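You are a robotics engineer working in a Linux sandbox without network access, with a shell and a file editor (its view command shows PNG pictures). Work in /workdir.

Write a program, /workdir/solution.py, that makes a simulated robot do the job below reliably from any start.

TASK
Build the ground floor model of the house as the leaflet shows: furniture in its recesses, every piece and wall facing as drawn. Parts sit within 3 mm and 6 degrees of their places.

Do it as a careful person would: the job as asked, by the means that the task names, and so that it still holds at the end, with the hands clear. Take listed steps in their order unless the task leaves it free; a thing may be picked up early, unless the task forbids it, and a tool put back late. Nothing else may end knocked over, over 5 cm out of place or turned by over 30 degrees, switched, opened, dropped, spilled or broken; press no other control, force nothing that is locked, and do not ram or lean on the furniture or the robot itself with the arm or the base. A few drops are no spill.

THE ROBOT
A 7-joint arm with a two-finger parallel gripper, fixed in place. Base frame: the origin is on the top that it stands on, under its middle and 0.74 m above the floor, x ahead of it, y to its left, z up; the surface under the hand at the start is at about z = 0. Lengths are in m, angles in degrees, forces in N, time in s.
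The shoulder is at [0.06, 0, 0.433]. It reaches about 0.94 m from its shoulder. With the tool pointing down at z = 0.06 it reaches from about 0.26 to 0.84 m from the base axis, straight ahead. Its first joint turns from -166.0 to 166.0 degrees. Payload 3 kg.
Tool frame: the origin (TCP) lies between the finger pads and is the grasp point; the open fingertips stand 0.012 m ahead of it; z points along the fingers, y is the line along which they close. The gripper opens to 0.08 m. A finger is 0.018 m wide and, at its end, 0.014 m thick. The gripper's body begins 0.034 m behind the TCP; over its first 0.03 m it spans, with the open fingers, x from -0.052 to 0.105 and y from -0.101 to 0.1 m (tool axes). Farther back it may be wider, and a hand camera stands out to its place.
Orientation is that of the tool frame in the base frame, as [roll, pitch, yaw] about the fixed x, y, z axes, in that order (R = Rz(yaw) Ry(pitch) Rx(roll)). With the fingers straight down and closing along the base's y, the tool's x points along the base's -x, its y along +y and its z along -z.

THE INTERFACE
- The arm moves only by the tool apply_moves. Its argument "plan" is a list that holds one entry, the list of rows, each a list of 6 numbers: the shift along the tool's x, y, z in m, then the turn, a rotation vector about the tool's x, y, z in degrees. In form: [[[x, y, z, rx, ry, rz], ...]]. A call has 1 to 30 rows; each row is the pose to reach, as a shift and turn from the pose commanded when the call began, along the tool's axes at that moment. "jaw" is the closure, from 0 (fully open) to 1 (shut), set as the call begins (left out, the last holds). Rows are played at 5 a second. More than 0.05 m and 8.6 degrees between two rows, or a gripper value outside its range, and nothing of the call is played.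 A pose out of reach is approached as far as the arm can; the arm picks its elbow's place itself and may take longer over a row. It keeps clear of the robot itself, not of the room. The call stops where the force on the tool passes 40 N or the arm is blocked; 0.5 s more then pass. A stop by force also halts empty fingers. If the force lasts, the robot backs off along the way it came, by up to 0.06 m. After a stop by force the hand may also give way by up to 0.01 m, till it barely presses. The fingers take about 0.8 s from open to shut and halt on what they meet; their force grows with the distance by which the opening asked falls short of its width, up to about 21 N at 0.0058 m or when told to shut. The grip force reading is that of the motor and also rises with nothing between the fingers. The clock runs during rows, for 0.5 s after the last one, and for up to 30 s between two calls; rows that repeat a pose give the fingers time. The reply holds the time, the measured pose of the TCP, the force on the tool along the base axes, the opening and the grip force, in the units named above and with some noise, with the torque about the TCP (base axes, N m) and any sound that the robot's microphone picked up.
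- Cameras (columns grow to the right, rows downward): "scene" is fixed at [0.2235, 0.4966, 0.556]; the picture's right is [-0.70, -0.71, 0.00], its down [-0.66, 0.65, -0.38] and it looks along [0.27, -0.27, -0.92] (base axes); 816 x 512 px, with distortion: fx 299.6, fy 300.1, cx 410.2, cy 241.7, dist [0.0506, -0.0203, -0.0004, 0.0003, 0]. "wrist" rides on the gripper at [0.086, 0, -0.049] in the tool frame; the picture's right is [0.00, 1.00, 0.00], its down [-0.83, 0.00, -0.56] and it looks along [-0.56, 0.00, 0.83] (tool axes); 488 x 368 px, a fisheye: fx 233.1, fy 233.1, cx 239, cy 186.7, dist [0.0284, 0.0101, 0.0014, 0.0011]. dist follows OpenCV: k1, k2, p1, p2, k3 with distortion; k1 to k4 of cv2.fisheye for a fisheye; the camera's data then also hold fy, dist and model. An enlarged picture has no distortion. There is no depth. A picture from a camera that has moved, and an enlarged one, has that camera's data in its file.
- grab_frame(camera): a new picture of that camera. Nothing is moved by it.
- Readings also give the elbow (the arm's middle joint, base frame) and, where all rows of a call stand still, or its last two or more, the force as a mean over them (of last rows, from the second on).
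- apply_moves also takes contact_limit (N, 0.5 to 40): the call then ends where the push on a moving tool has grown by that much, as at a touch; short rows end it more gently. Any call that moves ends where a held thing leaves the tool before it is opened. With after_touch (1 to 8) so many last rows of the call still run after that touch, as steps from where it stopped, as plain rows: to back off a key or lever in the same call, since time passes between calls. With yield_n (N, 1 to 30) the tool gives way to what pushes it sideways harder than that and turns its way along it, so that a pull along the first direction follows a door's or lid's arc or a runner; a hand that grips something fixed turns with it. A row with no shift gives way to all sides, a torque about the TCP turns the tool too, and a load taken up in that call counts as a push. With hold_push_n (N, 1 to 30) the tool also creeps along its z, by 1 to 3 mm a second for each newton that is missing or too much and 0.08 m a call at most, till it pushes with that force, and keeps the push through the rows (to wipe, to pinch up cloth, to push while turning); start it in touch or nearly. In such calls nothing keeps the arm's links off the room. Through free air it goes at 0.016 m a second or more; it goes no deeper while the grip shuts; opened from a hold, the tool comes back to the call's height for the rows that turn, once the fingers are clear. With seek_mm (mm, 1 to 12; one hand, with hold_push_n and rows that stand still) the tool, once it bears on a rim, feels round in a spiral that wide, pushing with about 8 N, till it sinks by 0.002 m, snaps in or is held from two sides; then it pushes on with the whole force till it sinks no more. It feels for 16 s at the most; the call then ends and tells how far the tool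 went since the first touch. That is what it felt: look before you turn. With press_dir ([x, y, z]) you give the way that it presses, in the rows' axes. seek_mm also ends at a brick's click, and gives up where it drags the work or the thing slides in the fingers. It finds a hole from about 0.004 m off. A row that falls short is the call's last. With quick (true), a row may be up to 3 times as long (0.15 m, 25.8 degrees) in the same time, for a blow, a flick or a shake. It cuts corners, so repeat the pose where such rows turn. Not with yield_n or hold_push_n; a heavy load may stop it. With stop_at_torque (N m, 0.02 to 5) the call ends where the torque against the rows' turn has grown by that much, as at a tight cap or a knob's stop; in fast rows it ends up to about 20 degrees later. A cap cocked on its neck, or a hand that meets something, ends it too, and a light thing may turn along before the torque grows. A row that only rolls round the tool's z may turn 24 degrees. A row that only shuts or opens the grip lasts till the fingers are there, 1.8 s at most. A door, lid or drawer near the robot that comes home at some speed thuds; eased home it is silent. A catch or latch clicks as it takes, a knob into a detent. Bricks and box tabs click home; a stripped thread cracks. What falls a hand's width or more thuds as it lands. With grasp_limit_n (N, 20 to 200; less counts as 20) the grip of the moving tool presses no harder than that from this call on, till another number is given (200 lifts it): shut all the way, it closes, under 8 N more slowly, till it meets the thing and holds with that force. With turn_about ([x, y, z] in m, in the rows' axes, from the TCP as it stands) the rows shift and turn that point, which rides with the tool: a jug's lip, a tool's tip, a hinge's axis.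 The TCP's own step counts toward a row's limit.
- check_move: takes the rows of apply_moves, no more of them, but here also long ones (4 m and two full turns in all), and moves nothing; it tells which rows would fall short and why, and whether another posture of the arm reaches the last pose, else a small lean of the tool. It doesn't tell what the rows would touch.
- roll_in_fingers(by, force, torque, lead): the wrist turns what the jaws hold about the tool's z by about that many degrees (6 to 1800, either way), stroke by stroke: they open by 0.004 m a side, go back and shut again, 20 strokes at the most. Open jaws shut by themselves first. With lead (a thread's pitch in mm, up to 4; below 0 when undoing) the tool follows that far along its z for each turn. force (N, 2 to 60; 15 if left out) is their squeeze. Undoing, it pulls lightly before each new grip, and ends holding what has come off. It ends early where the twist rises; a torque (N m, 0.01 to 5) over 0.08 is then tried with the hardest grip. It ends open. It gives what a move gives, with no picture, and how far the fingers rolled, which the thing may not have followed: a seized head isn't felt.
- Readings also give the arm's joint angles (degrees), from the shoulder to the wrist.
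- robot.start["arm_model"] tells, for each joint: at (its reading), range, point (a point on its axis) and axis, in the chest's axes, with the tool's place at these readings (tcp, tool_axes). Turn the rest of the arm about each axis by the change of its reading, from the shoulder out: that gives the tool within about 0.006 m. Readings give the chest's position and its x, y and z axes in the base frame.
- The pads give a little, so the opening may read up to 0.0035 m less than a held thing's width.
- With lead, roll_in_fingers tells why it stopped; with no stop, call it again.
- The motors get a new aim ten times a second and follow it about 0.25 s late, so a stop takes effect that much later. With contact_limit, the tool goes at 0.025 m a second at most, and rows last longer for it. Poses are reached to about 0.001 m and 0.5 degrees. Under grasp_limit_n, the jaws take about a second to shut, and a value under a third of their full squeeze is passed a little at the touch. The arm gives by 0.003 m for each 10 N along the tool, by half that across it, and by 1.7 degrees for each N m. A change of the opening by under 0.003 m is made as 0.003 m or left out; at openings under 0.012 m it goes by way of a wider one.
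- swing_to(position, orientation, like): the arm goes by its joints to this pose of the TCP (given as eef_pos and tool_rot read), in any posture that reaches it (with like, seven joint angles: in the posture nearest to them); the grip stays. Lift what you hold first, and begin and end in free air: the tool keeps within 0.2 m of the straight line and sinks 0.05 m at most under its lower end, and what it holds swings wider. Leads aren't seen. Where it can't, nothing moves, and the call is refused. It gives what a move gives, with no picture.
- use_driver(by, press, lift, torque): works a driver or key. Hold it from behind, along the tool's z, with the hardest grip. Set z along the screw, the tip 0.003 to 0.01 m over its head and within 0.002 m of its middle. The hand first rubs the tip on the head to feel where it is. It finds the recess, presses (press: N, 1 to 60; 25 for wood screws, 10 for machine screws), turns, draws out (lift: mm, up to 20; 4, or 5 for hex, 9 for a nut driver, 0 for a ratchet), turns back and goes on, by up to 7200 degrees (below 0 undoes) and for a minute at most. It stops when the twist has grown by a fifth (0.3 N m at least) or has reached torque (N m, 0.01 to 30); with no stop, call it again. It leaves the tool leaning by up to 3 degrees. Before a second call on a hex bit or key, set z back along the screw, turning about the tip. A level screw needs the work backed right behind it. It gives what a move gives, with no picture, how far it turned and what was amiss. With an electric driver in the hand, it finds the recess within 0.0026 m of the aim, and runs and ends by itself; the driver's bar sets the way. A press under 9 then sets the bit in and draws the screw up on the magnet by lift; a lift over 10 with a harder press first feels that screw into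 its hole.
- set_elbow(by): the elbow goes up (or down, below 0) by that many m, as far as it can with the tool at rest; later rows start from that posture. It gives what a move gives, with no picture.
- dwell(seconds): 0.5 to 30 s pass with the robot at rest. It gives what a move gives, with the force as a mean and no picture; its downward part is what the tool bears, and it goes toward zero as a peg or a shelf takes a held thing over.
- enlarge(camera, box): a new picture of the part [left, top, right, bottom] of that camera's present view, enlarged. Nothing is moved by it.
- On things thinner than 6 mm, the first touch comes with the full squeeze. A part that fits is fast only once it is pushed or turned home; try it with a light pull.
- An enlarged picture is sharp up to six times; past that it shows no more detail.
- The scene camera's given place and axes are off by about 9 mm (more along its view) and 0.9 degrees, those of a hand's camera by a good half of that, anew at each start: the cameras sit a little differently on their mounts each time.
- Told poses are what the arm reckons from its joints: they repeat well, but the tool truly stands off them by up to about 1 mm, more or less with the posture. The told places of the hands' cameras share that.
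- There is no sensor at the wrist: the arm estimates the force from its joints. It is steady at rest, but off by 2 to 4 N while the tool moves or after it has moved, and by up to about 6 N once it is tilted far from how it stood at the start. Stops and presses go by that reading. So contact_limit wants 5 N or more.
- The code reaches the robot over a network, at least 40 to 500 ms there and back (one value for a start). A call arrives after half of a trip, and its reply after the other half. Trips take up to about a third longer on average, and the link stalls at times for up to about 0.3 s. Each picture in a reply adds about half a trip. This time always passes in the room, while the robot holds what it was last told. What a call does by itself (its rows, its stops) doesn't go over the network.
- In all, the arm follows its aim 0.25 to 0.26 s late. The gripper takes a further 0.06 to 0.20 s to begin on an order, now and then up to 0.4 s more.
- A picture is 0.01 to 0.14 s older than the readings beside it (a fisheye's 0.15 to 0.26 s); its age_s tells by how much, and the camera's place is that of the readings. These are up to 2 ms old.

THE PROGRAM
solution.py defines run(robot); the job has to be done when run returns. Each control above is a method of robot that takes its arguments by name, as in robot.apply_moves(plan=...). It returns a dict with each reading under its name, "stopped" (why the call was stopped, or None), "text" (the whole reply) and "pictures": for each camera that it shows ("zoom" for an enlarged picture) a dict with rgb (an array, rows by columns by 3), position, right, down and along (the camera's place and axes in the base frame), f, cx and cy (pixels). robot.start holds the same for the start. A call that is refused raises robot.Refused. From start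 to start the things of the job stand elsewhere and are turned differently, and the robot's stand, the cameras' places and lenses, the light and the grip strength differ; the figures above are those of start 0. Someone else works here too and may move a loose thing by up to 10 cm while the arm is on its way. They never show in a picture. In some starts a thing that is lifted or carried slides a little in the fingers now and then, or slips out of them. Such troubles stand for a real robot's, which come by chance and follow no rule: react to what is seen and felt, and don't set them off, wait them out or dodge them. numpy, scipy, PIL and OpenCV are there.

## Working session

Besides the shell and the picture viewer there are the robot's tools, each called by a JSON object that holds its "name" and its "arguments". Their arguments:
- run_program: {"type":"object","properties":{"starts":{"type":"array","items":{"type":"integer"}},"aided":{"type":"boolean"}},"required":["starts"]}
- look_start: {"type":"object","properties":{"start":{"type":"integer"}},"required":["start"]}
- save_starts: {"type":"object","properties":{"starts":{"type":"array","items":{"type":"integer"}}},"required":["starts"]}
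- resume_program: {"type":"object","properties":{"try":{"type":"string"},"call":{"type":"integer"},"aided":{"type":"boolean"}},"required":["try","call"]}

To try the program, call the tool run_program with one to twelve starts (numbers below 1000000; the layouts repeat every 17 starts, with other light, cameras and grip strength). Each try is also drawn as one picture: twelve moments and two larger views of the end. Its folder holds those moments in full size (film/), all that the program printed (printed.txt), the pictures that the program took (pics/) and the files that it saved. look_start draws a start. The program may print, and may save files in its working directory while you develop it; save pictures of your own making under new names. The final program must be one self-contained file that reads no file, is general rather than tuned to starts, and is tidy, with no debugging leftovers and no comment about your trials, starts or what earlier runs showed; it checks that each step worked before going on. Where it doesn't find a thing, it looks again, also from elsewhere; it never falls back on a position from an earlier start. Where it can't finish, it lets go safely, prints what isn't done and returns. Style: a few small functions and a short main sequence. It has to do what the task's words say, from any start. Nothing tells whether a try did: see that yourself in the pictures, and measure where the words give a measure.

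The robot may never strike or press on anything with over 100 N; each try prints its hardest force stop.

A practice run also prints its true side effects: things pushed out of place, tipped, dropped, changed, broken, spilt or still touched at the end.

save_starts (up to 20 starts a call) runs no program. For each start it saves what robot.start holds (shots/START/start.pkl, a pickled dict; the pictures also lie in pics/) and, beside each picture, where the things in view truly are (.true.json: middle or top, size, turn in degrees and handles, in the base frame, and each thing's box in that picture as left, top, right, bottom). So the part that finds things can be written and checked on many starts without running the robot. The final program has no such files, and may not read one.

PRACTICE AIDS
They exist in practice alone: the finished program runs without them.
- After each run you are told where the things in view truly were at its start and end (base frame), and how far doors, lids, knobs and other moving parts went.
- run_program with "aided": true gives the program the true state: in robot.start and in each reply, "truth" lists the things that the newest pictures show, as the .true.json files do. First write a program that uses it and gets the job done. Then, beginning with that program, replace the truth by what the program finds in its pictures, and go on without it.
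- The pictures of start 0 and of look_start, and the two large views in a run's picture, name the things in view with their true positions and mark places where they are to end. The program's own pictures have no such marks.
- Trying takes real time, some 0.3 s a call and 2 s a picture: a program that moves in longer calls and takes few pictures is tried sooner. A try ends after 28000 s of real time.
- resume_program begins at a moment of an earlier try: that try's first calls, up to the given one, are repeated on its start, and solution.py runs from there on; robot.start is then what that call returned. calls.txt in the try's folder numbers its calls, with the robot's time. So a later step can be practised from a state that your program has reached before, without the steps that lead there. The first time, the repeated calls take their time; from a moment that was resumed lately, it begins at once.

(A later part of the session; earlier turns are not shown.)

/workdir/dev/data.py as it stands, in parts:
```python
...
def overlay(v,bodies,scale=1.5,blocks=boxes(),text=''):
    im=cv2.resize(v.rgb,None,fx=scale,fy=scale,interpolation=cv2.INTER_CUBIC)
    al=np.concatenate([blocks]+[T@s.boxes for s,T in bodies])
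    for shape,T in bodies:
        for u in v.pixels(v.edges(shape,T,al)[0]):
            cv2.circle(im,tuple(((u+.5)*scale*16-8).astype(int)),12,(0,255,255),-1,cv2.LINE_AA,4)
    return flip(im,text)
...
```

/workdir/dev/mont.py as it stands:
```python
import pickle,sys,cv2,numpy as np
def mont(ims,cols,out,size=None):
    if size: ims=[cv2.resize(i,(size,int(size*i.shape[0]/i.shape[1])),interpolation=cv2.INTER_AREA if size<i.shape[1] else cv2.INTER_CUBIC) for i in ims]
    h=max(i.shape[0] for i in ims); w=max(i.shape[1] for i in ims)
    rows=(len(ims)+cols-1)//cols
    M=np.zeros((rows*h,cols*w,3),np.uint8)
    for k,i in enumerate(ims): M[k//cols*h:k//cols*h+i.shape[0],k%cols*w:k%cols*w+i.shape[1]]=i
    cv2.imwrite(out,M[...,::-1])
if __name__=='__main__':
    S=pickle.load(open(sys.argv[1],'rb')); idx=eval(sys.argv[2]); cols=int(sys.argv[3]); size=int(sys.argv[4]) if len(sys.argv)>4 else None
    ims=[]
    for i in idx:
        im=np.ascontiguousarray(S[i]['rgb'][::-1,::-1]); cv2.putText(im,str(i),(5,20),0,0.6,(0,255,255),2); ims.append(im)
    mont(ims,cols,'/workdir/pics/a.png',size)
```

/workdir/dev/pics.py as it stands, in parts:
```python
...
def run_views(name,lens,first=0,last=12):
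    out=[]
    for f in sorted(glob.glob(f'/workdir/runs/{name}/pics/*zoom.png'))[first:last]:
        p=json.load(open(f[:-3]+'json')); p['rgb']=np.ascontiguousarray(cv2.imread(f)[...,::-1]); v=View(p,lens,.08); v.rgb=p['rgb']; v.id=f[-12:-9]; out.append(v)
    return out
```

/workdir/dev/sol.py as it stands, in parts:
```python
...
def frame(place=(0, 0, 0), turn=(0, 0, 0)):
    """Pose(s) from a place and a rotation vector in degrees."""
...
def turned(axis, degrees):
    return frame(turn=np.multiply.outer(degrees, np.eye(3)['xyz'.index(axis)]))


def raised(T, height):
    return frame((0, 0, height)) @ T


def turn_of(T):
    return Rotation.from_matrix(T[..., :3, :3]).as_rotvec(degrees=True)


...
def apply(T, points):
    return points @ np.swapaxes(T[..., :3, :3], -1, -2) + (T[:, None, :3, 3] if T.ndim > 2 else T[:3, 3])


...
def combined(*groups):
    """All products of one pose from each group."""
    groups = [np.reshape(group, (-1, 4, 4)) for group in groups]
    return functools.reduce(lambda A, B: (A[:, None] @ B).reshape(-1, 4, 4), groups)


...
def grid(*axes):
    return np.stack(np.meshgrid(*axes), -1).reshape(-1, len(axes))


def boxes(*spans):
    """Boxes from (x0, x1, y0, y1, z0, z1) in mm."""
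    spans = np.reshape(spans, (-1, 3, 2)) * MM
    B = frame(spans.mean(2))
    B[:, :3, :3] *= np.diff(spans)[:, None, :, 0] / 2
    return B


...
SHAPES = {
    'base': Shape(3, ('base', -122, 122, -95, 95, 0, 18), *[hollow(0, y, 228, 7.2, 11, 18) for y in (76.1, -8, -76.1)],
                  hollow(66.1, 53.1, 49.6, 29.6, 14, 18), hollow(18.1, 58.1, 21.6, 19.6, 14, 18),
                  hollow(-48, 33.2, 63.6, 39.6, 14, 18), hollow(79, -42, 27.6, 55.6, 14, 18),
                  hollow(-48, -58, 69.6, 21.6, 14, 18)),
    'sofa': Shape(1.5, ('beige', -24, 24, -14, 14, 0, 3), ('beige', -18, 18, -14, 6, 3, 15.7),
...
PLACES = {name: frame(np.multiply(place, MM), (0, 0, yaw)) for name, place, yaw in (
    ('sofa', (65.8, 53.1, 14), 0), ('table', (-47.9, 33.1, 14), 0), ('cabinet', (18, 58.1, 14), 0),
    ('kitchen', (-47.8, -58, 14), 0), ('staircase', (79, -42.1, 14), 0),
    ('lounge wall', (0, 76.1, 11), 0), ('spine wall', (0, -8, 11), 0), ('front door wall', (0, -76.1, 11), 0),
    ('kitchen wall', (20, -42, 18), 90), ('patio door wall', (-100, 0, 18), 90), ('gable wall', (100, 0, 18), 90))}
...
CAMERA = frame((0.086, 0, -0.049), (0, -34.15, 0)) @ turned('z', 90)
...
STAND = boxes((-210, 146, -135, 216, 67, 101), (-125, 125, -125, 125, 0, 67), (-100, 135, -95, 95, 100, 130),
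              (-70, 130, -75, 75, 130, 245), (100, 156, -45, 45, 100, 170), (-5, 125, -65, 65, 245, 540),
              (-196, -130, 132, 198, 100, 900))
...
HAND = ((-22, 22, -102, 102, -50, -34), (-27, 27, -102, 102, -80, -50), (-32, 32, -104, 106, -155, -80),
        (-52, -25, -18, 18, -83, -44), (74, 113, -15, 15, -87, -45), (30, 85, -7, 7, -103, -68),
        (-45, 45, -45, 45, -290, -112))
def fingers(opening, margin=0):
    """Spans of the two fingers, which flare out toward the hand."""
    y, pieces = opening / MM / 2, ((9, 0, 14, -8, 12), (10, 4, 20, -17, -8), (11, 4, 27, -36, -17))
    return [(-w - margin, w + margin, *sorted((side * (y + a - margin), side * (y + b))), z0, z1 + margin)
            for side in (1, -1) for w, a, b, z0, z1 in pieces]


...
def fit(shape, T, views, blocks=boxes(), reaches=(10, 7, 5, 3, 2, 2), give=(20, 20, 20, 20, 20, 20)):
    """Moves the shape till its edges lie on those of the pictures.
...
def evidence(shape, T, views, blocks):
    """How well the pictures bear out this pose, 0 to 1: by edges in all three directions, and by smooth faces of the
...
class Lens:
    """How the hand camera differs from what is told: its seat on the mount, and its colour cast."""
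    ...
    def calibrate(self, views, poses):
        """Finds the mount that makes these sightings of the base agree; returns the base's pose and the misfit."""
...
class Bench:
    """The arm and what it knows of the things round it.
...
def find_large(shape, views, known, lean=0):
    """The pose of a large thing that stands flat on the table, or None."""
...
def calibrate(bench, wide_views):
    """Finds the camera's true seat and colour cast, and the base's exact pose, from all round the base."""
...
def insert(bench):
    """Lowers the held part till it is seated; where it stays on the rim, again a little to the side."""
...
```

```bash
cd /workdir && cat src/70_gripping.py; cat dev/pics.py dev/replay.py; cat /tmp/s74.py; cat /tmp/se.py; ls runs; cat build
```

```text
# ---------------------------------------------------------------- choosing a grip

UP, HOVER, SHUT, TIGHT, LEAN = np.array([0, 0, 1.0]), 0.08, 0.002, 0.0007, 1.5
# A grip's `entry` and `pose` are those of the tool, seen from the part, before and after the fingers have closed.
Grip = collections.namedtuple('Grip', 'entry pose width opening area middle')
Plan = collections.namedtuple('Plan', 'cost grip goal final way_in way_up way_out', defaults=[np.inf] + [None] * 6)


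def relief_of(shape, axis, start, end):
    """A function that tells, for points, how far a slice of the shape reaches both ways along the axis."""
    others, cell = [a for a in range(3) if a != axis], 0.5 * MM
    origin = shape.middle - shape.size / 2 - 0.06
    relief = np.full((2, *((shape.size[others] + 0.12) / cell).astype(int) + 2), -1.0)
    for low, high in zip(shape.low, shape.high):
        (u0, v0), (u1, v1) = (np.round((corner - origin)[others] / cell).astype(int) for corner in (low, high))
        near, far = max(low[axis], start), min(high[axis], end)
        if far > near + 1e-6:
            relief[:, u0:u1, v0:v1] = np.maximum(relief[:, u0:u1, v0:v1], [[[far]], [[-near]]])
    return lambda points: relief[(slice(None), *((points - origin)[..., others] / cell).astype(int).transpose(2, 0, 1))]


def grips_across(shape, axis, start=-1, end=1):
    """Grips that close along this axis on a slice of the shape, in batches. Their area is what both pads touch."""
    relief = relief_of(shape, axis, start, end)
    beside = relief_of(shape, axis, start - 0.016, start), relief_of(shape, axis, end, end + 0.016)
    finger = grid(np.arange(-10, 11, 2), [0], np.arange(-33, 14, 2)) * MM
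    pad = (abs(finger[:, 0]) < 0.009) & (abs(finger[:, 2] - 0.002) < 0.01)
    steps = np.select([shape.size < 0.01, shape.size > 0.15], [0.001, 0.006], 0.002)
    counts = ((shape.size / 2 + 0.012) / steps).astype(int) * (np.arange(3) != axis)
    places = shape.middle + grid(*[np.arange(-n, n + 1) for n in counts]) * steps
    for turn in frame(turn=[(0, 0, -90), (0, 0, 0), (90, 0, 0)][axis]) @ turned('y', np.arange(0, 360, 7.5)):
        points = places[:, None] + apply(turn, finger)
        faces = relief(points)
        outer = faces.max(2)
        touch = (faces > outer[..., None] - 1.2 * MM).all(0) & pad
        width, count = outer.sum(0), touch.sum(1)
        fine = (width > 0.004) & (width < 0.07) & (count >= 5)
        fine[fine] = np.max([other(points[fine])[0] for other in beside], (0, 2)) < -0.5
        poses, middles = frame(places[fine]) @ turn, (points * touch[..., None]).sum(1)[fine] / count[fine, None]
        poses[:, axis, 3] = middles[:, axis] = (outer[0] - outer[1])[fine] / 2
        for roll in turned('z', [0, 180]):
            yield Grip(*[poses @ roll] * 2, width[fine], width[fine] + 0.007, count[fine] * 4 * MM ** 2, middles)


@functools.lru_cache(1)
def grips_of(name):
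    """Grips across the whole part and, to stand a fallen wall up, with a finger in a door or window."""
    shape = SHAPES[name]
    openings = [np.multiply(span, MM) for colour, *span in shape.blocks if not colour and span[1] - span[0] > 20]
    jambs = [-1, *[x for span in openings for x in span[:2]], 1]
    slices = {(axis, -1, 1) for axis in range(3)} | {(0, *pair) for pair in zip(jambs[::2], jambs[1::2])}
    slices |= {cut for span in openings for cut in ((2, -1, span[4]), (2, span[5], 1))}
    return Grip(*joined(part for cut in sorted(slices) for part in grips_across(shape, *cut)))


def skewed(grips, T):
    """Grips that come in askew, so that the part at T turns on the table as the fingers close."""
    skew = RANDOM.choice([-45, -35, -25, -15, 15, 25, 35, 45], len(grips.width))
    opening = (grips.width + 0.018 * np.sin(np.radians(abs(skew)))) / np.cos(np.radians(skew)) + 0.009
    poses = frame(grips.middle, np.outer(skew, T[2, :3])) @ frame(-grips.middle) @ grips.pose
    skewed_grips = grips._replace(entry=poses, opening=np.ceil(opening * 500) / 500, area=grips.area * 4 / abs(skew))
    return Grip(*(values[opening < 0.078] for values in skewed_grips))


def hands_at(tools, openings):
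    hands = {opening: boxes(*HAND, *fingers(opening)) for opening in set(openings)}
    return tools[:, None] @ np.reshape([hands[opening] for opening in openings], (-1, len(HAND) + 6, 4, 4))


def posture_cost(bench, tools, obstacles):
    """How strained the arm is with the tool in these poses; infinite where it can't be there."""
    joints, spare = bench.arm.solve(tools)
    clear = clearance(bench.arm.limbs(joints), obstacles, 0.007) > 0.006
    return np.where(clear & (spare > 3), 15 / np.maximum(spare, 3) + abs(joints[:, 4]) / 40, np.inf)


def awkwardness(bench, name, tools, openings):
    """A cost for having the open hand round the part in these poses."""
    obstacles, cost = bench.obstacles(name), np.full(len(tools), np.inf)
    gaps = clearance(hands_at(tools, openings), obstacles, 0.006)
    fine = gaps > TIGHT
    if fine.any():
        cost[fine] = 0.012 / gaps[fine] - 2 + posture_cost(bench, tools[fine], obstacles)
    return cost


def free_way(bench, name, T, tool, opening, loaded):
    """The best straight way for the tool from the part at T into free air, with the part or without; or None.

    A fallen part may have shifted what lies round it, so in the end only the hand has to keep clear.
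    """
    part, others = T @ SHAPES[name].boxes, bench.obstacles(name)
    usual, upward = (UP if loaded else -tool[:3, 2])[None], WAYS[WAYS[:, 2] > 0.25]
    for ways, mind_load in [(usual, loaded), (upward, loaded)] + [(upward, False)] * (loaded and name in bench.fallen):
        shifts = frame(ways[:, None] * np.array([[6], [14], [24], [36], [50]]) * MM).reshape(-1, 1, 4, 4)
        gaps = clearance(shifts @ hands_at(tool[None], [opening]), others if loaded else np.r_[others, part], 0.006)
        if mind_load:
            gaps = np.minimum(gaps, clearance(shifts @ part, others, 0.006) - clearance(part[None], others, 0) + 0.003)
        gaps = gaps.reshape(len(ways), -1).min(1)
        cost = 4 * norm(ways - usual, axis=1) + 0.012 / np.maximum(gaps, MM)
        cost += posture_cost(bench, frame(ways * 0.05) @ tool, others)
        cost[gaps < TIGHT] = np.inf
        if np.isfinite(cost.min()):
            return ways[cost.argmin()] * 0.05
    return None


def grip_costs(shape, grips, T, goal, final):
    """A cost for each grip by how firm it is and how far it leans; infinite if it takes the hand into the table."""
    tools = T @ grips.entry, goal @ grips.pose
    taking, leaving = np.degrees(np.arccos(np.clip([-tool[:, 2, 2] for tool in tools], -1, 1)))
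    hand = boxes(*HAND, *fingers(0.01))[:, :3].transpose(1, 0, 2).reshape(3, -1)
    heights = [(tool[:, 2, :3] @ hand).reshape(len(tool), -1, 4) for tool in tools]
    lowest = np.min([tool[:, 2, 3] + (h[..., 3] - abs(h[..., :3]).sum(2)).min(1) for tool, h in zip(tools, heights)], 0)
    lever = norm(((grips.middle - shape.middle) @ goal[:3, :3].T)[:, :2], axis=1)
    reach = (shape.middle - grips.pose[:, :3, 3]) * grips.pose[:, :3, 0] + abs(grips.pose[:, :3, 0]) * shape.size / 2
    unseen = np.maximum(0, reach.sum(1) - CAMERA[0, 3])
    firmness = 400 * MM ** 2 / grips.area + norm(grips.middle - grips.pose[:, :3, 3], axis=1) / 0.004 + lever / 0.01
    low = ((shape.middle - grips.pose[:, :3, 3]) @ goal[:3, :3].T)[:, 2] / 0.03
    lean = (taking / 30) ** 2
    lean += leaving / 8 + (leaving / 30) ** 2 + unseen / 0.004 if final else 5 + (leaving / 40) ** 2
    firmness += 3 * final * np.maximum(firmness - 10, 0)
    return np.where((np.maximum(taking, leaving) < 80) & (lowest > 0.5 * MM), firmness + low + lean, np.inf)


def best_plan(bench, name, T, grips, goals, final=False, best=Plan()):
    """Improves on the best plan so far for the part at T. The goals are all at one height and the same way up."""
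    shape = SHAPES[name]
    if not len(goals) or best.cost < 3:
        return best
    cost = np.concatenate([grip_costs(shape, Grip(*(values[i:i + 20000] for values in grips)), T, goals[0], final)
                           for i in range(0, len(grips.width), 20000)])
    cost += RANDOM.uniform(0, 0.01 + bench.tries[name] / 4, len(cost))
    for pose in bench.failed[name]:
        cost += 4 * ((grips.pose[:, :3, :3] * pose[:3, :3]).sum((1, 2)) > 1 + 2 * np.cos(np.radians(12)))
    order = np.argsort(cost)
    for batch in np.array_split(order, len(order) // 400 + 1):
        batch = batch[cost[batch] < best.cost - 1]
        if not len(batch):
            break
        gaps = clearance(hands_at(grips.entry[batch], grips.opening[batch] + 0.003), shape.boxes, 0.004)
        batch, gaps = batch[gaps > TIGHT], gaps[gaps > TIGHT]
        taking = cost[batch] + 0.012 / gaps - 3 + awkwardness(bench, name, T @ grips.entry[batch], grips.opening[batch])
        kept = np.argsort(taking)[:min((taking < best.cost).sum(), 800 // len(goals))]
        batch, taking = batch[kept], taking[kept]
        total = taking + [awkwardness(bench, name, goal @ grips.pose[batch], grips.opening[batch]) for goal in goals]
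        for i in np.argsort(total.min(0))[:12]:
            if total[:, i].min() < best.cost:
                grip, goal = Grip(*(values[batch[i]].copy() for values in grips)), goals[total[:, i].argmin()]
                legs = (T, grip.entry, False), (T, grip.entry, True), (goal, grip.pose, False)
                ways = [free_way(bench, name, pose, pose @ tool, grip.opening, loaded) for pose, tool, loaded in legs]
                spare = bench.arm.solve(raised(goal @ grip.pose, HOVER)[None])[1]
                if all(way is not None for way in ways) and spare > 2:
                    best = Plan(total[:, i].min(), grip, inv(bench.poses['base']) @ goal, final, *ways)
    return best


def parking_places(bench, name, rest):
    """Poses of the part on the open table, this way up: for each of twelve headings, the roomiest in easy reach."""
    shape, leaflet, found = SHAPES[name], level(bench.poses['leaflet']), []
    others = np.concatenate([bench.obstacles(name)[1:], *bench.voids])
    places = leaflet @ frame(grid(np.arange(-0.4, 0.41, 0.04), np.arange(-TABLE_DEPTH, -0.1, 0.02), [0]))
    strain = abs(norm(places[:, :2, 3] - SHOULDER[:2], axis=1) - 0.46)
    for turn in turned('z', np.arange(0, 360, 30)) @ rest @ frame(-shape.middle):
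        corners = apply(places @ turn @ shape.hull, CUBE)
        poses = raised(places @ turn, -corners[..., 2].min())
        to_edge = apply(inv(leaflet), corners)[..., 1].min(1) + TABLE_DEPTH
        room = np.minimum(clearance(poses[:, None] @ shape.hull, others, 0.12), 2 * to_edge)
        best = (strain - 3 * room).argmin()
        found += [poses[best]] * (room[best] > 0.035).item()
    return np.array(found)


def plan_for(bench, name):
    """How to bring the part to its place in the house, or else to a spot from where it gets on better."""
    grips, T, upright = grips_of(name), bench.poses[name], parking_places(bench, name, RESTS[0])
    places, sides = twins(name, bench.poses['base'] @ PLACES[name]), RESTS[1:5]
    if 'wall' in name:
        places, sides = places[:1], sides[:2]
    best = best_plan(bench, name, T, grips, places, True)
    stages = [(RESTS[0], (places, True, Plan(best.cost - 7))), *[(side, (upright,)) for side in sides]]
    for rest, onward in stages + [(side, None) for side in sides if name in bench.fallen]:
        goals = [goal for goal in parking_places(bench, name, rest)
                 if not onward or best_plan(bench, name, goal, grips, *onward).grip]
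        for choice in (grips,) if 'wall' in name else (grips, skewed(grips, T)):
            best = best_plan(bench, name, T, choice, goals, False, best)
        if best.grip:
            break
    return best


def plan_to_park(bench):
    """Changes the plan, so that the held part is set upright on the table."""
    grip, goals = bench.plan.grip, parking_places(bench, bench.held, RESTS[0])
    if not len(goals):
        raise Trouble('there is no room to set it down')
    goal = goals[awkwardness(bench, bench.held, goals @ grip.pose, [grip.opening] * len(goals)).argmin()]
    way_out = -0.05 * (goal @ grip.pose)[:3, 2]
    bench.plan = bench.plan._replace(goal=inv(bench.poses['base']) @ goal, final=False, way_out=way_out)


import sys,json,glob; sys.path.insert(0,'/workdir/dev')
from replay import *
def run_views(name,lens,first=0,last=12):
    out=[]
    for f in sorted(glob.glob(f'/workdir/runs/{name}/pics/*zoom.png'))[first:last]:
        p=json.load(open(f[:-3]+'json')); p['rgb']=np.ascontiguousarray(cv2.imread(f)[...,::-1]); v=View(p,lens,.08); v.rgb=p['rgb']; v.id=f[-12:-9]; out.append(v)
    return out
import sys,re,glob; sys.path.insert(0,'/workdir/dev')
from data import *
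import sol
class Rb: pass
class Run:
    def __init__(s,name):
        s.dir=sorted(glob.glob(f'/workdir/runs/{name}*'))[0]; s.L=pickle.load(open(s.dir+'/log.pkl','rb')); s.V=s.L['views']; s.text=open(s.dir+'/log.txt').read()
        s.start=int(s.dir.split('start')[1].split('_')[0])
    def lens(s,k):
        L=Lens(); L.mount=s.V[k]['mount']; L.cast=s.V[k]['cast']; return L
    def view(s,k,lens=None):
        e=s.V[k]; p=dict(e['picture']); p['rgb']=np.ascontiguousarray(cv2.imdecode(p['rgb'],1)[...,::-1]); v=View(p,lens or s.lens(k),e['opening']); v.rgb=p['rgb']; v.id=k; return v
    def bench(s,k):
        r=Rb(); r.start=pickle.load(open(f'/workdir/shots/{s.start%17}/start.pkl','rb')); B=Bench(r); e=s.V[k]
        B.poses=dict(e['poses']); B.held=e['held']; B.hold=e['hold']; B.placed=set(e['placed']); B.fallen=set(e.get('fallen',())); B.taken=set(e.get('taken',())); B.arm.lens=s.lens(k); B.arm.opening=e['opening']
        p=e['picture']; T=frame(p['position']); T[:3,:3]=np.c_[p['right'],p['down'],p['along']]; B.arm.pose=T@inv(CAMERA)
        if e['plan']: B.plan=Plan(*e['plan']); g=B.plan.grip; B.plan=B.plan._replace(grip=Grip(*(g if len(g)==6 else (g[0],*g))))
        return B
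    def show(s,ids,cols=4,size=370,names=None,out='/workdir/pics/a.png',after=1):
        ims=[]
        for k in ids:
            v=s.view(k); e=s.V[min(k+after,len(s.V)-1)]; P=dict(e['poses']); h=s.V[k]['held']
            if h and e['held']==h: P[h]=v.told@inv(CAMERA)@e['hold']
            ims.append(cv2.resize(overlay(v,[(SHAPES[n],T) for n,T in P.items() if names is None or n in names],1.5,text=f"{k} {s.V[k]['why']}"),(size,size),interpolation=cv2.INTER_AREA))
        ims+=[ims[0]*0]*(-len(ims)%cols)
        cv2.imwrite(out,np.vstack([np.hstack(ims[i:i+cols]) for i in range(0,len(ims),cols)])[...,::-1])
import sys,time; sys.path.insert(0,'/workdir/dev')
from pics import *
from mont import mont
def calib(vs,base):
    class A: pass
    B=Bench.__new__(Bench); B.arm=A(); B.arm.lens=vs[0].lens; B.poses={'base':base}; B.placed=set(); B.held=None
    near=iter(vs[8:12]); B.look=lambda *a,**k: next(near); calibrate(B,vs[1:8]); return B
name='028_start74'; L=Lens(); vs=run_views(name,L,0,12)
base=find_large(SHAPES['base'],vs[:1],[]); B=calib(vs,base); base0=B.poses['base']
print('mount',(L.mount[:3,3]*1000).round(1),turn_of(L.mount).round(2))
allv={v.id:v for v in run_views(name,L,50,82)}
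def hand(v,op): v.hand=v.told@inv(CAMERA)@boxes(HAND[0],*fingers(op,.6))
sh=SHAPES['spine wall']; ims=[]
for i in ('297','306','344','414'):
    v=allv[i]; hand(v,.005); tool=v.told@inv(CAMERA); P=base0@PLACES['spine wall']
    print(i,'tool in place',((inv(P)@tool)[:3,3]*1000).round(1),'z',(inv(P)@tool)[:3,2].round(3),'y',(inv(P)@tool)[:3,1].round(3))
    end=np.sign((inv(P)@v.pose)[0,3])
    G=combined(P,frame(grid([-.006,0,.006],[0],[.009,.015,.021])),turned('y',[-6,-1.5,1.5,6]))
    F=sorted([fit(sh,g,[v],STAND,(14,10,7,5,3,2,2),(3,3,3,1,3,1)) for g in G],key=lambda f:-f[1])
    for T,q in F[:4]: print('   q %.2f'%q,((inv(P)@T)[:3,3]*1000).round(1),turn_of(inv(P)@T).round(2))
    T=F[0][0]
    Bs,q=fit(SHAPES['base'],base0,[v],np.r_[STAND,padded(T@sh.boxes,.0025)],(10,7,5,3,2,2),(3,3,.1,.02,.02,1)); print('   base q %.2f'%q,((inv(base0)@Bs)[:3,3]*1000).round(1),turn_of(inv(base0)@Bs).round(2))
    if i in ('306','414'): ims.append(cv2.resize(overlay(v,[(sh,T),(SHAPES['base'],Bs)],1.5,text=i),(760,760),interpolation=cv2.INTER_AREA))
mont(ims,2,'pics/a.png')
import sys,re,copy; sys.path.insert(0,'/workdir/dev')
from replay import *
def aligned(bench,view,give):
    base,view=bench.poses['base'],copy.copy(view)
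    seen=fit(SHAPES['base'],base,[view],bench.blocks('base'),(7,5,3,2,2),give)[0]
    view.told=base@inv(seen)@view.told
    return view
def measure(bench,name,views,give):
    shape,T=SHAPES[name],bench.poses[name]; base=bench.poses['base']
    if give is None: base=fit(SHAPES['base'],base,views,bench.blocks('base'),(7,5,3,2,2),(3,3,.5,.1,.1,1))[0]
    else: views=[aligned(bench,v,give) for v in views]
    guesses=[T]+[raised(T,.0035)@turned('y',l) for l in (-2,2) if 'wall' in name]
    T,q=best_fit(shape,guesses,views,bench.blocks(name),(10,7,5,3,2,2),(2,)*6)
    off,corners=inv(twins(name,base@PLACES[name]))@T,apply(shape.hull[0],CUBE); off=off[norm(turn_of(off),axis=1).argmin()]
    rise=(apply(off,corners)-corners)[:,2].max()*('wall' in name)
    return q,norm(off[:3,3])*1000,rise*1000,norm(turn_of(off))
if __name__=='__main__':
  out=[]
  for d in sorted(glob.glob('runs/02[3-5]*'))[int(sys.argv[1])::2]:
    R=Run(d[5:])
    for m in re.finditer(r'fit best is_seated (.*) v \[(.*)\] q.*\n(?:  seated (\w+))?',R.text):
        name,ids=m[1],[int(i) for i in m[2].split(',')]
        B=R.bench(ids[-1])
        if name not in B.poses: continue
        if norm(B.poses[name][:3,3]-(B.poses['base']@PLACES[name])[:3,3])>.02: continue
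        views=[R.view(i) for i in ids]
        out.append((d[5:],name,ids,m[3],[measure(B,name,views,g) for g in (None,(3,3,.5,.1,.1,1),(2,2,1.5,.1,.1,.5))]))
  pickle.dump(out,open(f'/tmp/se{sys.argv[1]}.pkl','wb'))
002_start1
003_start15
004_start15
005_start9
006_start6
007_start0
007_start1
008_start0
008_start1
008_start2
008_start3
008_start4
008_start5
008_start6
008_start7
008_start8
009_start10
009_start11
009_start12
009_start13
009_start14
009_start15
009_start16
009_start9
011_start10
012_start10
013_start10
014_start10
015_start10
015_start3
016_start0
016_start10
016_start3
016_start5
017_start0
017_start10
017_start3
018_start18
018_start24
018_start25
018_start29
018_start47
019_start0
020_start19
020_start21
020_start23
020_start26
020_start28
020_start41
021_start31
021_start32
021_start33
021_start34
021_start37
021_start39
022_start44
022_start45
022_start50
022_start54
022_start55
022_start57
023_start55
023_start58
023_start60
024_start1
024_start15
024_start2
024_start3
024_start5
024_start8
025_start12
025_start14
025_start16
025_start3
025_start6
025_start9
026_start61
026_start62
026_start63
026_start64
026_start65
026_start66
027_start67
027_start68
027_start69
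027_start70
027_start71
027_start72
028_start73
028_start74
028_start75
028_start76
028_start77
028_start86
029_start74
030_start78
030_start79
030_start80
030_start81
030_start82
030_start83
031_start103
031_start84
031_start85
031_start87
031_start88
031_start89
#!/bin/bash
cd /workdir; cat src/*.py > solution.py; cp solution.py dev/sol.py
for h in "$@"; do cat dev/hook_$h.py >> solution.py; done
python3 -c "import ast;ast.parse(open('/workdir/solution.py').read())"
```

```bash
cd /workdir && ls runs/031_start89 && cat runs/031_start89/printed.txt && sed -n 140,175p runs/031_start89/calls.txt | cut -c1-220; ls runs/031_start89/pics | grep zoom.png | tr '\n' ' '; sed -n 70,88p src/20_things.py; cat dev/hook_log.py
```

```text
calls.txt
film
film.png
pics
printed.txt
solution.py
patio door wall: the arm was stopped on its way
patio door wall: it has slipped out of the fingers
patio door wall: the arm was stopped on its way
patio door wall: it has slipped out of the fingers
The ground floor is built.
140 451.1 s enlarge
141 455.8 s apply_moves
142 456.1 s enlarge
143 458.1 s apply_moves
144 460.1 s apply_moves
145 462.1 s apply_moves
146 464.4 s apply_moves
147 467.2 s apply_moves
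148 467.6 s enlarge
149 475.0 s apply_moves
150 482.1 s apply_moves
151 485.3 s apply_moves
152 485.8 s enlarge
153 489.5 s apply_moves
154 492.0 s apply_moves
155 494.9 s apply_moves
156 501.2 s apply_moves
157 502.9 s swing_to
158 504.4 s dwell
159 504.8 s enlarge
160 509.5 s apply_moves
161 509.9 s enlarge
162 511.8 s apply_moves
163 513.7 s apply_moves
164 515.6 s apply_moves
165 517.4 s apply_moves
166 519.4 s apply_moves
167 521.6 s apply_moves
168 523.9 s apply_moves
169 526.7 s apply_moves
170 527.0 s enlarge
171 535.0 s apply_moves
172 541.9 s apply_moves
173 545.0 s apply_moves
174 545.5 s enlarge
175 549.2 s apply_moves
003_zoom.png 005_zoom.png 011_zoom.png 014_zoom.png 019_zoom.png 024_zoom.png 029_zoom.png 034_zoom.png 039_zoom.png 048_zoom.png 054_zoom.png 058_zoom.png 064_zoom.png 067_zoom.png 075_zoom.png 081_zoom.png 084_zoom.png 090_zoom.png 096_zoom.png 102_zoom.png 104_zoom.png 109_zoom.png 115_zoom.png 122_zoom.png 131_zoom.png 134_zoom.png 142_zoom.png 147_zoom.png 153_zoom.png 155_zoom.png 163_zoom.png 167_zoom.png 173_zoom.png 175_zoom.png 182_zoom.png 186_zoom.png 194_zoom.png 196_zoom.png 206_zoom.png 210_zoom.png 219_zoom.png 221_zoom.png 230_zoom.png 234_zoom.png 238_zoom.png 240_zoom.png 243_zoom.png 249_zoom.png 251_zoom.png 262_zoom.png 266_zoom.png 270_zoom.png 273_zoom.png 278_zoom.png 284_zoom.png 290_zoom.png 292_zoom.png 301_zoom.png 303_zoom.png 308_zoom.png 311_zoom.png 316_zoom.png 323_zoom.png 330_zoom.png 332_zoom.png 342_zoom.png 346_zoom.png 348_zoom.png 353_zoom.png 359_zoom.png 365_zoom.png 367_zoom.png 373_zoom.png 379_zoom.png 382_zoom.png 387_zoom.png 393_zoom.png 397_zoom.png 404_zoom.png 409_zoom.png 411_zoom.png 417_zoom.png 423_zoom.png 427_zoom.png 432_zoom.png 439_zoom.png 446_zoom.png 451_zoom.png 453_zoom.png 458_zoom.png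 465_zoom.png 467_zoom.png 474_zoom.png 478_zoom.png 483_zoom.png 485_zoom.png 494_zoom.png 498_zoom.png 502_zoom.png 508_zoom.png 513_zoom.png 518_zoom.png 525_zoom.png 532_zoom.png 534_zoom.png 540_zoom.png 542_zoom.png 546_zoom.png 551_zoom.png                        *[('grey', -13, 13, 9 * k - 27, 9 * k - 18, 3, 11.1 + 8.1 * k) for k in range(6)], rounding=0.5),
    'lounge wall': wall('yellow', 226, 63, (-100, 100), (46, 86, 37, 56)),
    'spine wall': wall('white', 226, 63, (-100, 20, 100), (34, 58, 7, 54)),
    'front door wall': wall('red', 226, 63, (-100, 20, 100), (-76, -24, 37, 56), (36, 60, 7, 54)),
    'kitchen wall': wall('green', 94, 56, (-34, 34), (-12, 12, 0, 45)),
    'patio door wall': wall('purple', 178, 56, (-76, -8, 76), (12, 56.5, 0, 45)),
    'gable wall': wall('blue', 178, 56, (-76, -8, 76), (22, 46, 30, 47)),
    'long board': board(*[(0, y, 228, 7.6) for y in (5, 55, 105)]),
    'cross board': board((0, 5, 96, 7.6), (0, 55, 180, 7.6), (0, 105, 180, 7.6), (-78, -77, 21.6, 19.6)),
    'leaflet': Shape(8, ('paper', -210, 210, 0, 2, 0, 297)),
}
RACKS = {'long board': {'front door wall': 5, 'spine wall': 55, 'lounge wall': 105},
         'cross board': {'kitchen wall': 5, 'patio door wall': 55, 'gable wall': 105}}
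PLACES = {name: frame(np.multiply(place, MM), (0, 0, yaw)) for name, place, yaw in (
    ('sofa', (65.8, 53.1, 14), 0), ('table', (-47.9, 33.1, 14), 0), ('cabinet', (18, 58.1, 14), 0),
    ('kitchen', (-47.8, -58, 14), 0), ('staircase', (79, -42.1, 14), 0),
    ('lounge wall', (0, 76.1, 11), 0), ('spine wall', (0, -8, 11), 0), ('front door wall', (0, -76.1, 11), 0),
    ('kitchen wall', (20, -42, 18), 90), ('patio door wall', (-100, 0, 18), 90), ('gable wall', (100, 0, 18), 90))}
SYMMETRIC = 'table', 'kitchen wall'


# ======== development hook
import pickle, time, sys, traceback, re, resource
np.set_printoptions(suppress=True, linewidth=200, precision=2)
LOG = dict(views=[], events=[])
_G = globals(); _B = [None]; _TR = [None]; _F = open('log.txt', 'w')
def log(*a): print(*a, file=_F, flush=True)
def dd(A, B):
    d = inv(A) @ B; return np.r_[d[:3, 3] * 1000, turn_of(d)].round(1)
def _name(shape): return next((n for n, s in SHAPES.items() if s is shape), 'rack')
_vi = View.__init__
def _view(self, picture, lens, opening):
    _vi(self, picture, lens, opening); self.id = len(LOG['views'])
    p = dict(picture); p['rgb'] = cv2.imencode('.jpg', picture['rgb'][..., ::-1], [1, 97])[1]; b = _B[0]
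    LOG['views'].append(dict(picture=p, opening=opening, mount=lens.mount.copy(), cast=lens.cast.copy(), poses=dict(b.poses), held=b.held, hold=b.hold, plan=b.plan and b.plan.grip and tuple(b.plan._replace(grip=tuple(b.plan.grip))), placed=set(b.placed), fallen=set(b.fallen), taken=set(b.taken), truth=_TR[0], why=sys._getframe(3).f_code.co_name))
View.__init__ = _view
_bi = Bench.__init__
def _bench(self, robot): _B[0] = self; _bi(self, robot)
Bench.__init__ = _bench
def wrap(name, after=None, before=None):
    f = _G[name]
    def g(*a, **k):
        if before: before(*a, **k)
        t = time.process_time()
        try: r = f(*a, **k)
        except Trouble as e:
            log('  !!', name, e); raise
        if after: after(r, time.process_time() - t, *a, **k)
        return r
    _G[name] = g
def _fit(r, t, shape, T, views, *a, **k):
    who = sys._getframe(2).f_code.co_name.replace('fit_held', 'sight')
    if who in ('approach', 'sight', 'is_seated', 'review'): log('    fit', who, _name(shape), 'v', [v.id for v in views], 'q %.2f' % r[1], dd(T, r[0]))
wrap('fit', _fit)
wrap('recognise', lambda r, t, b, n, v: log('  recognise', n, [x.id for x in v], '%.2f %.2f' % r[1:], (apply(r[0], SHAPES[n].middle) * 1000).round(1), 'yaw %.1f tilt %.1f' % (heading_of(r[0]), np.degrees(np.arccos(min(1, r[0][2, 2]))))))
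wrap('find_large', lambda r, t, s, *a: log('  large', _name(s), None if r is None else ((r[:3, 3] * 1000).round(1), round(heading_of(r), 1))))
wrap('calibrate', lambda r, t, b, v: log('  mount', dd(np.eye(4), b.arm.lens.mount), 'cast', b.arm.lens.cast, 'base', dd(np.eye(4), b.poses['base'])))
def _tilt(T): return round(np.degrees(np.arccos(np.clip(-T[2, 2], -1, 1))))
wrap('plan_for', lambda p, t, b, n: log('  plan', n, 'NONE') if not p.grip else log('  plan', n, 'final' if p.final else 'PARK', 'c%.1f' % p.cost, 'tilt', _tilt(b.poses[n] @ p.grip.pose), _tilt(b.poses['base'] @ p.goal @ p.grip.pose), 'w%.1f o%.1f a%d' % (p.grip.width * 1e3, p.grip.opening * 1e3, p.grip.area * 1e6), (p.grip.pose[:3, 3] * 1e3).round(), 'in', (p.way_in * 1e3).round(), 'up', (p.way_up * 1e3).round(), '%.0fs' % t))
wrap('install', lambda r, t, b, n: log('==', n, r, 'cpu %.0f' % t), lambda b, n: log('>>', n, 'call', _N[0], 'real %.0f' % (time.time() - _T0)))
wrap('is_seated', lambda r, t, b, n, v: log('  seated', r) if n in b.taken else None)
wrap('steer', lambda r, t, b, g, p: log('    steer', dd(g @ b.hold @ frame(p), b.arm.pose @ b.hold @ frame(p))))
for _n in ('check', 'take', 'put', 'locate', 'survey', 'empty_hand', 'make_room'): wrap(_n)
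wrap('review', lambda r, t, b: log('  review: missing', missing(b)))
wrap('find_again', lambda r, t, b, n, p: log('  find_again', n, r, (p * 1e3).round(), 'cpu %.0f' % t))
_N = [0]; _T0 = time.time(); CAP = 3600
class Spy:
    def __init__(self, robot): self.r = robot; self.start = robot.start; self.Refused = robot.Refused
    def __getattr__(self, n):
        f = getattr(self.r, n)
        def g(**k):
            if time.time() - _T0 > CAP: raise RuntimeError('dev time cap')
            r = f(**k); _N[0] += 1; b = _B[0]; _TR[0] = r.get('truth', _TR[0])
            if n not in ('enlarge', 'check_move'):
                opts = {a: v for a, v in k.items() if a not in ('plan', 'position', 'orientation', 'like')}
                tail = ' '.join(l for l in r['text'].split('\n') if not re.match(r'(time|eef_pos|tool_rot|force|mean force|ft_torque|grip_width|finger_force|joint|elbow|chest)', l)).replace('the force on the tool changed by as much as was asked; the commanded pose now lies on the row\'s line, as far along as the tool got', 'touch').strip(); tail = re.sub(r'stops so far: \d+, the hardest at \d+ N ?', '', tail); odd = r.get('stopped') or tail
                if odd or (n == 'apply_moves' and opts):
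                    rel = dd(b.poses['base'] @ b.plan.goal, reading(r) @ b.arm.trim @ b.hold) if b.held else ''
                    log('    #%d' % _N[0], n, opts, 'F', r.get('force'), 'w%.1f' % (r['grip_width'] * 1e3), rel, tail[:90], '' if tail else r.get('stopped') or '')
                LOG['events'].append((_N[0], n, opts, r['text']))
            return r
        return g
_run = run
def run(robot):
    t = time.time()
    try: _run(Spy(robot))
    except Exception: log(traceback.format_exc()); print(traceback.format_exc()[-600:])
    finally:
        log('real %.0f cpu %.0f mem %d' % (time.time() - t, time.process_time(), resource.getrusage(0).ru_maxrss // 1024))
        pickle.dump(LOG, open('log.pkl', 'wb'))
def _bf(r, t, shape, G, views, *a, **k):
    who = sys._getframe(2).f_code.co_name
    if who in ('fit_held', 'is_seated', 'review'): log('    fit best', who, _name(shape), 'v', [v.id for v in views], 'q %.2f' % r[1], dd(G[len(G) // 2 if who == 'fit_held' else 0], r[0]))
wrap('best_fit', _bf)
```

```bash
cd /workdir && cat > /tmp/m.py <<'E'
import sys,cv2,numpy as np
run,cols,size=sys.argv[1],int(sys.argv[2]),int(sys.argv[3])
ims=[]
for i in sys.argv[4:]:
    im=cv2.imread(f'/workdir/runs/{run}/pics/{int(i):03d}_zoom.png'); h,w=im.shape[:2]; s=size/max(h,w)
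    im=cv2.resize(im,None,fx=s,fy=s,interpolation=cv2.INTER_AREA); o=np.zeros((size,size,3),'u1'); o[:im.shape[0],:im.shape[1]]=im[:size,:size]
    cv2.putText(o,i,(5,20),0,.7,(0,0,255),2); ims.append(o)
ims+=[ims[0]*0]*(-len(ims)%cols)
cv2.imwrite('/workdir/pics/a.png',np.vstack([np.hstack(ims[i:i+cols]) for i in range(0,len(ims),cols)]))
E
python3 /tmp/m.py 031_start89 3 520 131 134 142 147 153 155 163 167 173
```

```text
(no output)
```

View /workdir/pics/a.png

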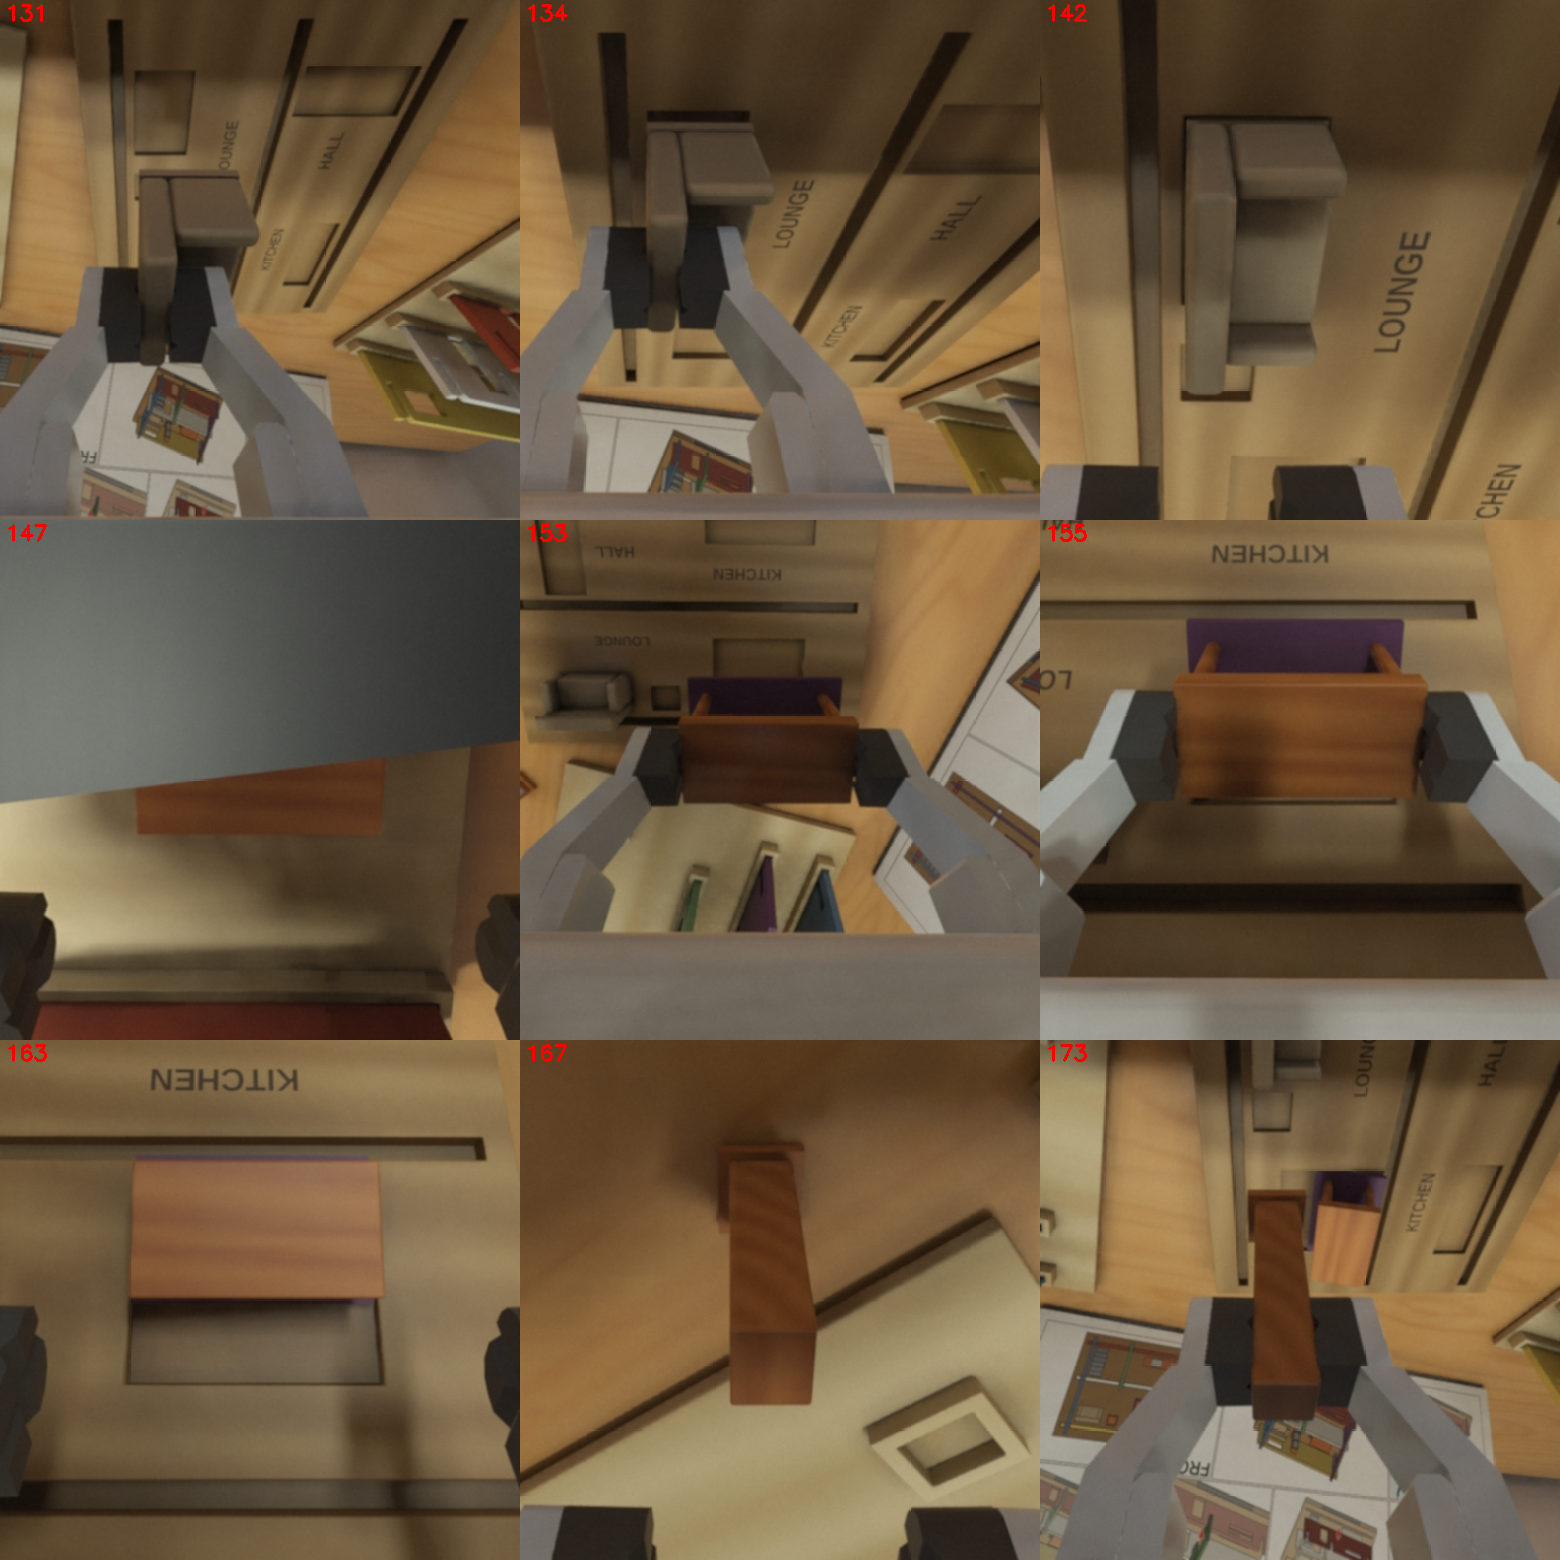

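```bash
cd /workdir && cat > /tmp/s89.py <<'E'
import sys,time; sys.path.insert(0,'/workdir/dev')
from pics import *
from mont import mont
def calib(vs,base):
    class A: pass
    B=Bench.__new__(Bench); B.arm=A(); B.arm.lens=vs[0].lens; B.poses={'base':base}; B.placed=set(); B.held=None
    near=iter(vs[8:12]); B.look=lambda *a,**k: next(near); calibrate(B,vs[1:8]); return B
def hand(v,op): v.hand=v.told@inv(CAMERA)@boxes(HAND[0],*fingers(op,.6))
def dd(A,B):
    d=inv(A)@B; return np.r_[d[:3,3]*1000,turn_of(d)].round(1)
np.set_printoptions(suppress=True,linewidth=200)
if __name__=='__main__':
  name='031_start89'; L=Lens(); vs=run_views(name,L,0,12)
  base=find_large(SHAPES['base'],vs[:1],[]); B=calib(vs,base); base0=B.poses['base']
  pickle.dump((L.mount,L.cast,base0),open('/tmp/c89.pkl','wb'))
  print('mount',(L.mount[:3,3]*1000).round(1),turn_of(L.mount).round(2))
  allv={v.id:v for v in run_views(name,L,26,34)}
  sh=SHAPES['table']; ims=[]; P=base0@PLACES['table']
  for i,op in (('153',.056),('155',.056),('163',.063)):
    v=allv[i]; hand(v,op); tool=v.told@inv(CAMERA)
    print(i,'tool in place',((inv(P)@tool)[:3,3]*1000).round(1),'z',(inv(P)@tool)[:3,2].round(3),'y',(inv(P)@tool)[:3,1].round(3), 'eye',apply(inv(P),v.eye).round(3))
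    h={'153':.08,'155':.009,'163':0}[i]
    G=combined(P,frame(grid([0],np.arange(-.024,.013,.004),[h-.004,h,h+.004])),turned('x',[-20,-10,0,10,20]))
    F=sorted([fit(sh,g,[v],STAND,(14,10,7,5,3,2,2),(3,3,3,3,1,1)) for g in G],key=lambda f:-f[1])
    for T,q in F[:4]: print('   q %.2f'%q,dd(P,T),'ev %.2f'%evidence(sh,T,[v],STAND), 'hold',dd(tool,T)[:3])
    T0,q=fit(sh,raised(P,h),[v],STAND,(10,7,5,3,2,2),(2,)*6); print('   nominal q %.2f'%q,dd(P,T0),'ev %.2f'%evidence(sh,T0,[v],STAND))
    T=F[0][0]
    ims.append(cv2.resize(overlay(v,[(sh,T)],1.5,text=i),(520,520),interpolation=cv2.INTER_AREA))
    ims.append(cv2.resize(overlay(v,[(sh,T0)],1.5,text=i),(520,520),interpolation=cv2.INTER_AREA))
  mont(ims[::2]+ims[1::2],3,'pics/a.png')
E
./build; python3 /tmp/s89.py
```

```text
mount [-4.6  2.3  8.1] [-0.36 -0.07 -0.18]
153 tool in place [ -1.1  -1.7 110.9] z [ 0.001 -0.376 -0.927] y [-1.    -0.006  0.001] eye [ 0.004 -0.059  0.181]
   q 0.67 [ -3.  -25.3  79.   19.9  -0.4  -0.1] ev 0.10 hold [ 9.9  2.  38.5]
   q 0.67 [-0.9 17.  81.2 30.3 -0.   0.2] ev 0.14 hold [-28.5  -0.4  20.5]
   q 0.65 [-1.1 -1.6 77.2 -1.9 -0.2  0.2] ev 0.32 hold [-12.7   0.   31.2]
   q 0.65 [-1.1 -1.8 77.2 -2.4 -0.2  0.2] ev 0.31 hold [-12.5   0.   31.2]
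   nominal q 0.64 [-1.1 -1.6 77.2 -1.8 -0.2  0.2] ev 0.32
155 tool in place [-0.2 -1.3 46.2] z [-0.    -0.79  -0.613] y [-1.     0.003 -0.003] eye [ 0.004 -0.016  0.136]
   q 0.76 [-0.3 -0.1  4.1  6.7 -0.2  0.1] ev 0.29 hold [-34.    0.2  24.8]
   q 0.75 [-0.3 -0.1  4.   6.6 -0.2  0.1] ev 0.29 hold [-34.    0.2  24.9]
   q 0.75 [-0.2 -0.1  4.2  6.7 -0.2  0.1] ev 0.29 hold [-33.9   0.2  24.8]
   q 0.75 [-0.2 -0.1  4.2  6.6 -0.2  0.1] ev 0.29 hold [-33.9   0.1  24.8]
   nominal q 0.62 [ 0.4  0.1  9.8 -0.1  0.1 -0.1] ev 0.26
163 tool in place [ 1.  22.1 86.6] z [-0.003 -0.853 -0.522] y [-1.     0.002  0.002] eye [0.006 0.018 0.177]
   q 0.84 [  0.1 -21.    5.9 -17.8  -0.1   0. ] ev 0.46 hold [-46.4   0.6  78.8]
   q 0.84 [  0.1 -21.    5.8 -17.8  -0.1   0. ] ev 0.46 hold [-46.5   0.6  78.9]
   q 0.84 [  0.1 -21.    5.6 -17.9  -0.1   0. ] ev 0.46 hold [-46.6   0.6  79. ]
   q 0.72 [  0.1 -22.9   7.2 -22.6  -0.1   0. ] ev 0.36 hold [-44.3   0.7  79.8]
   nominal q 0.40 [-0.2 -0.   0.3 -2.7  0.4  0.1] ev 0.13
```

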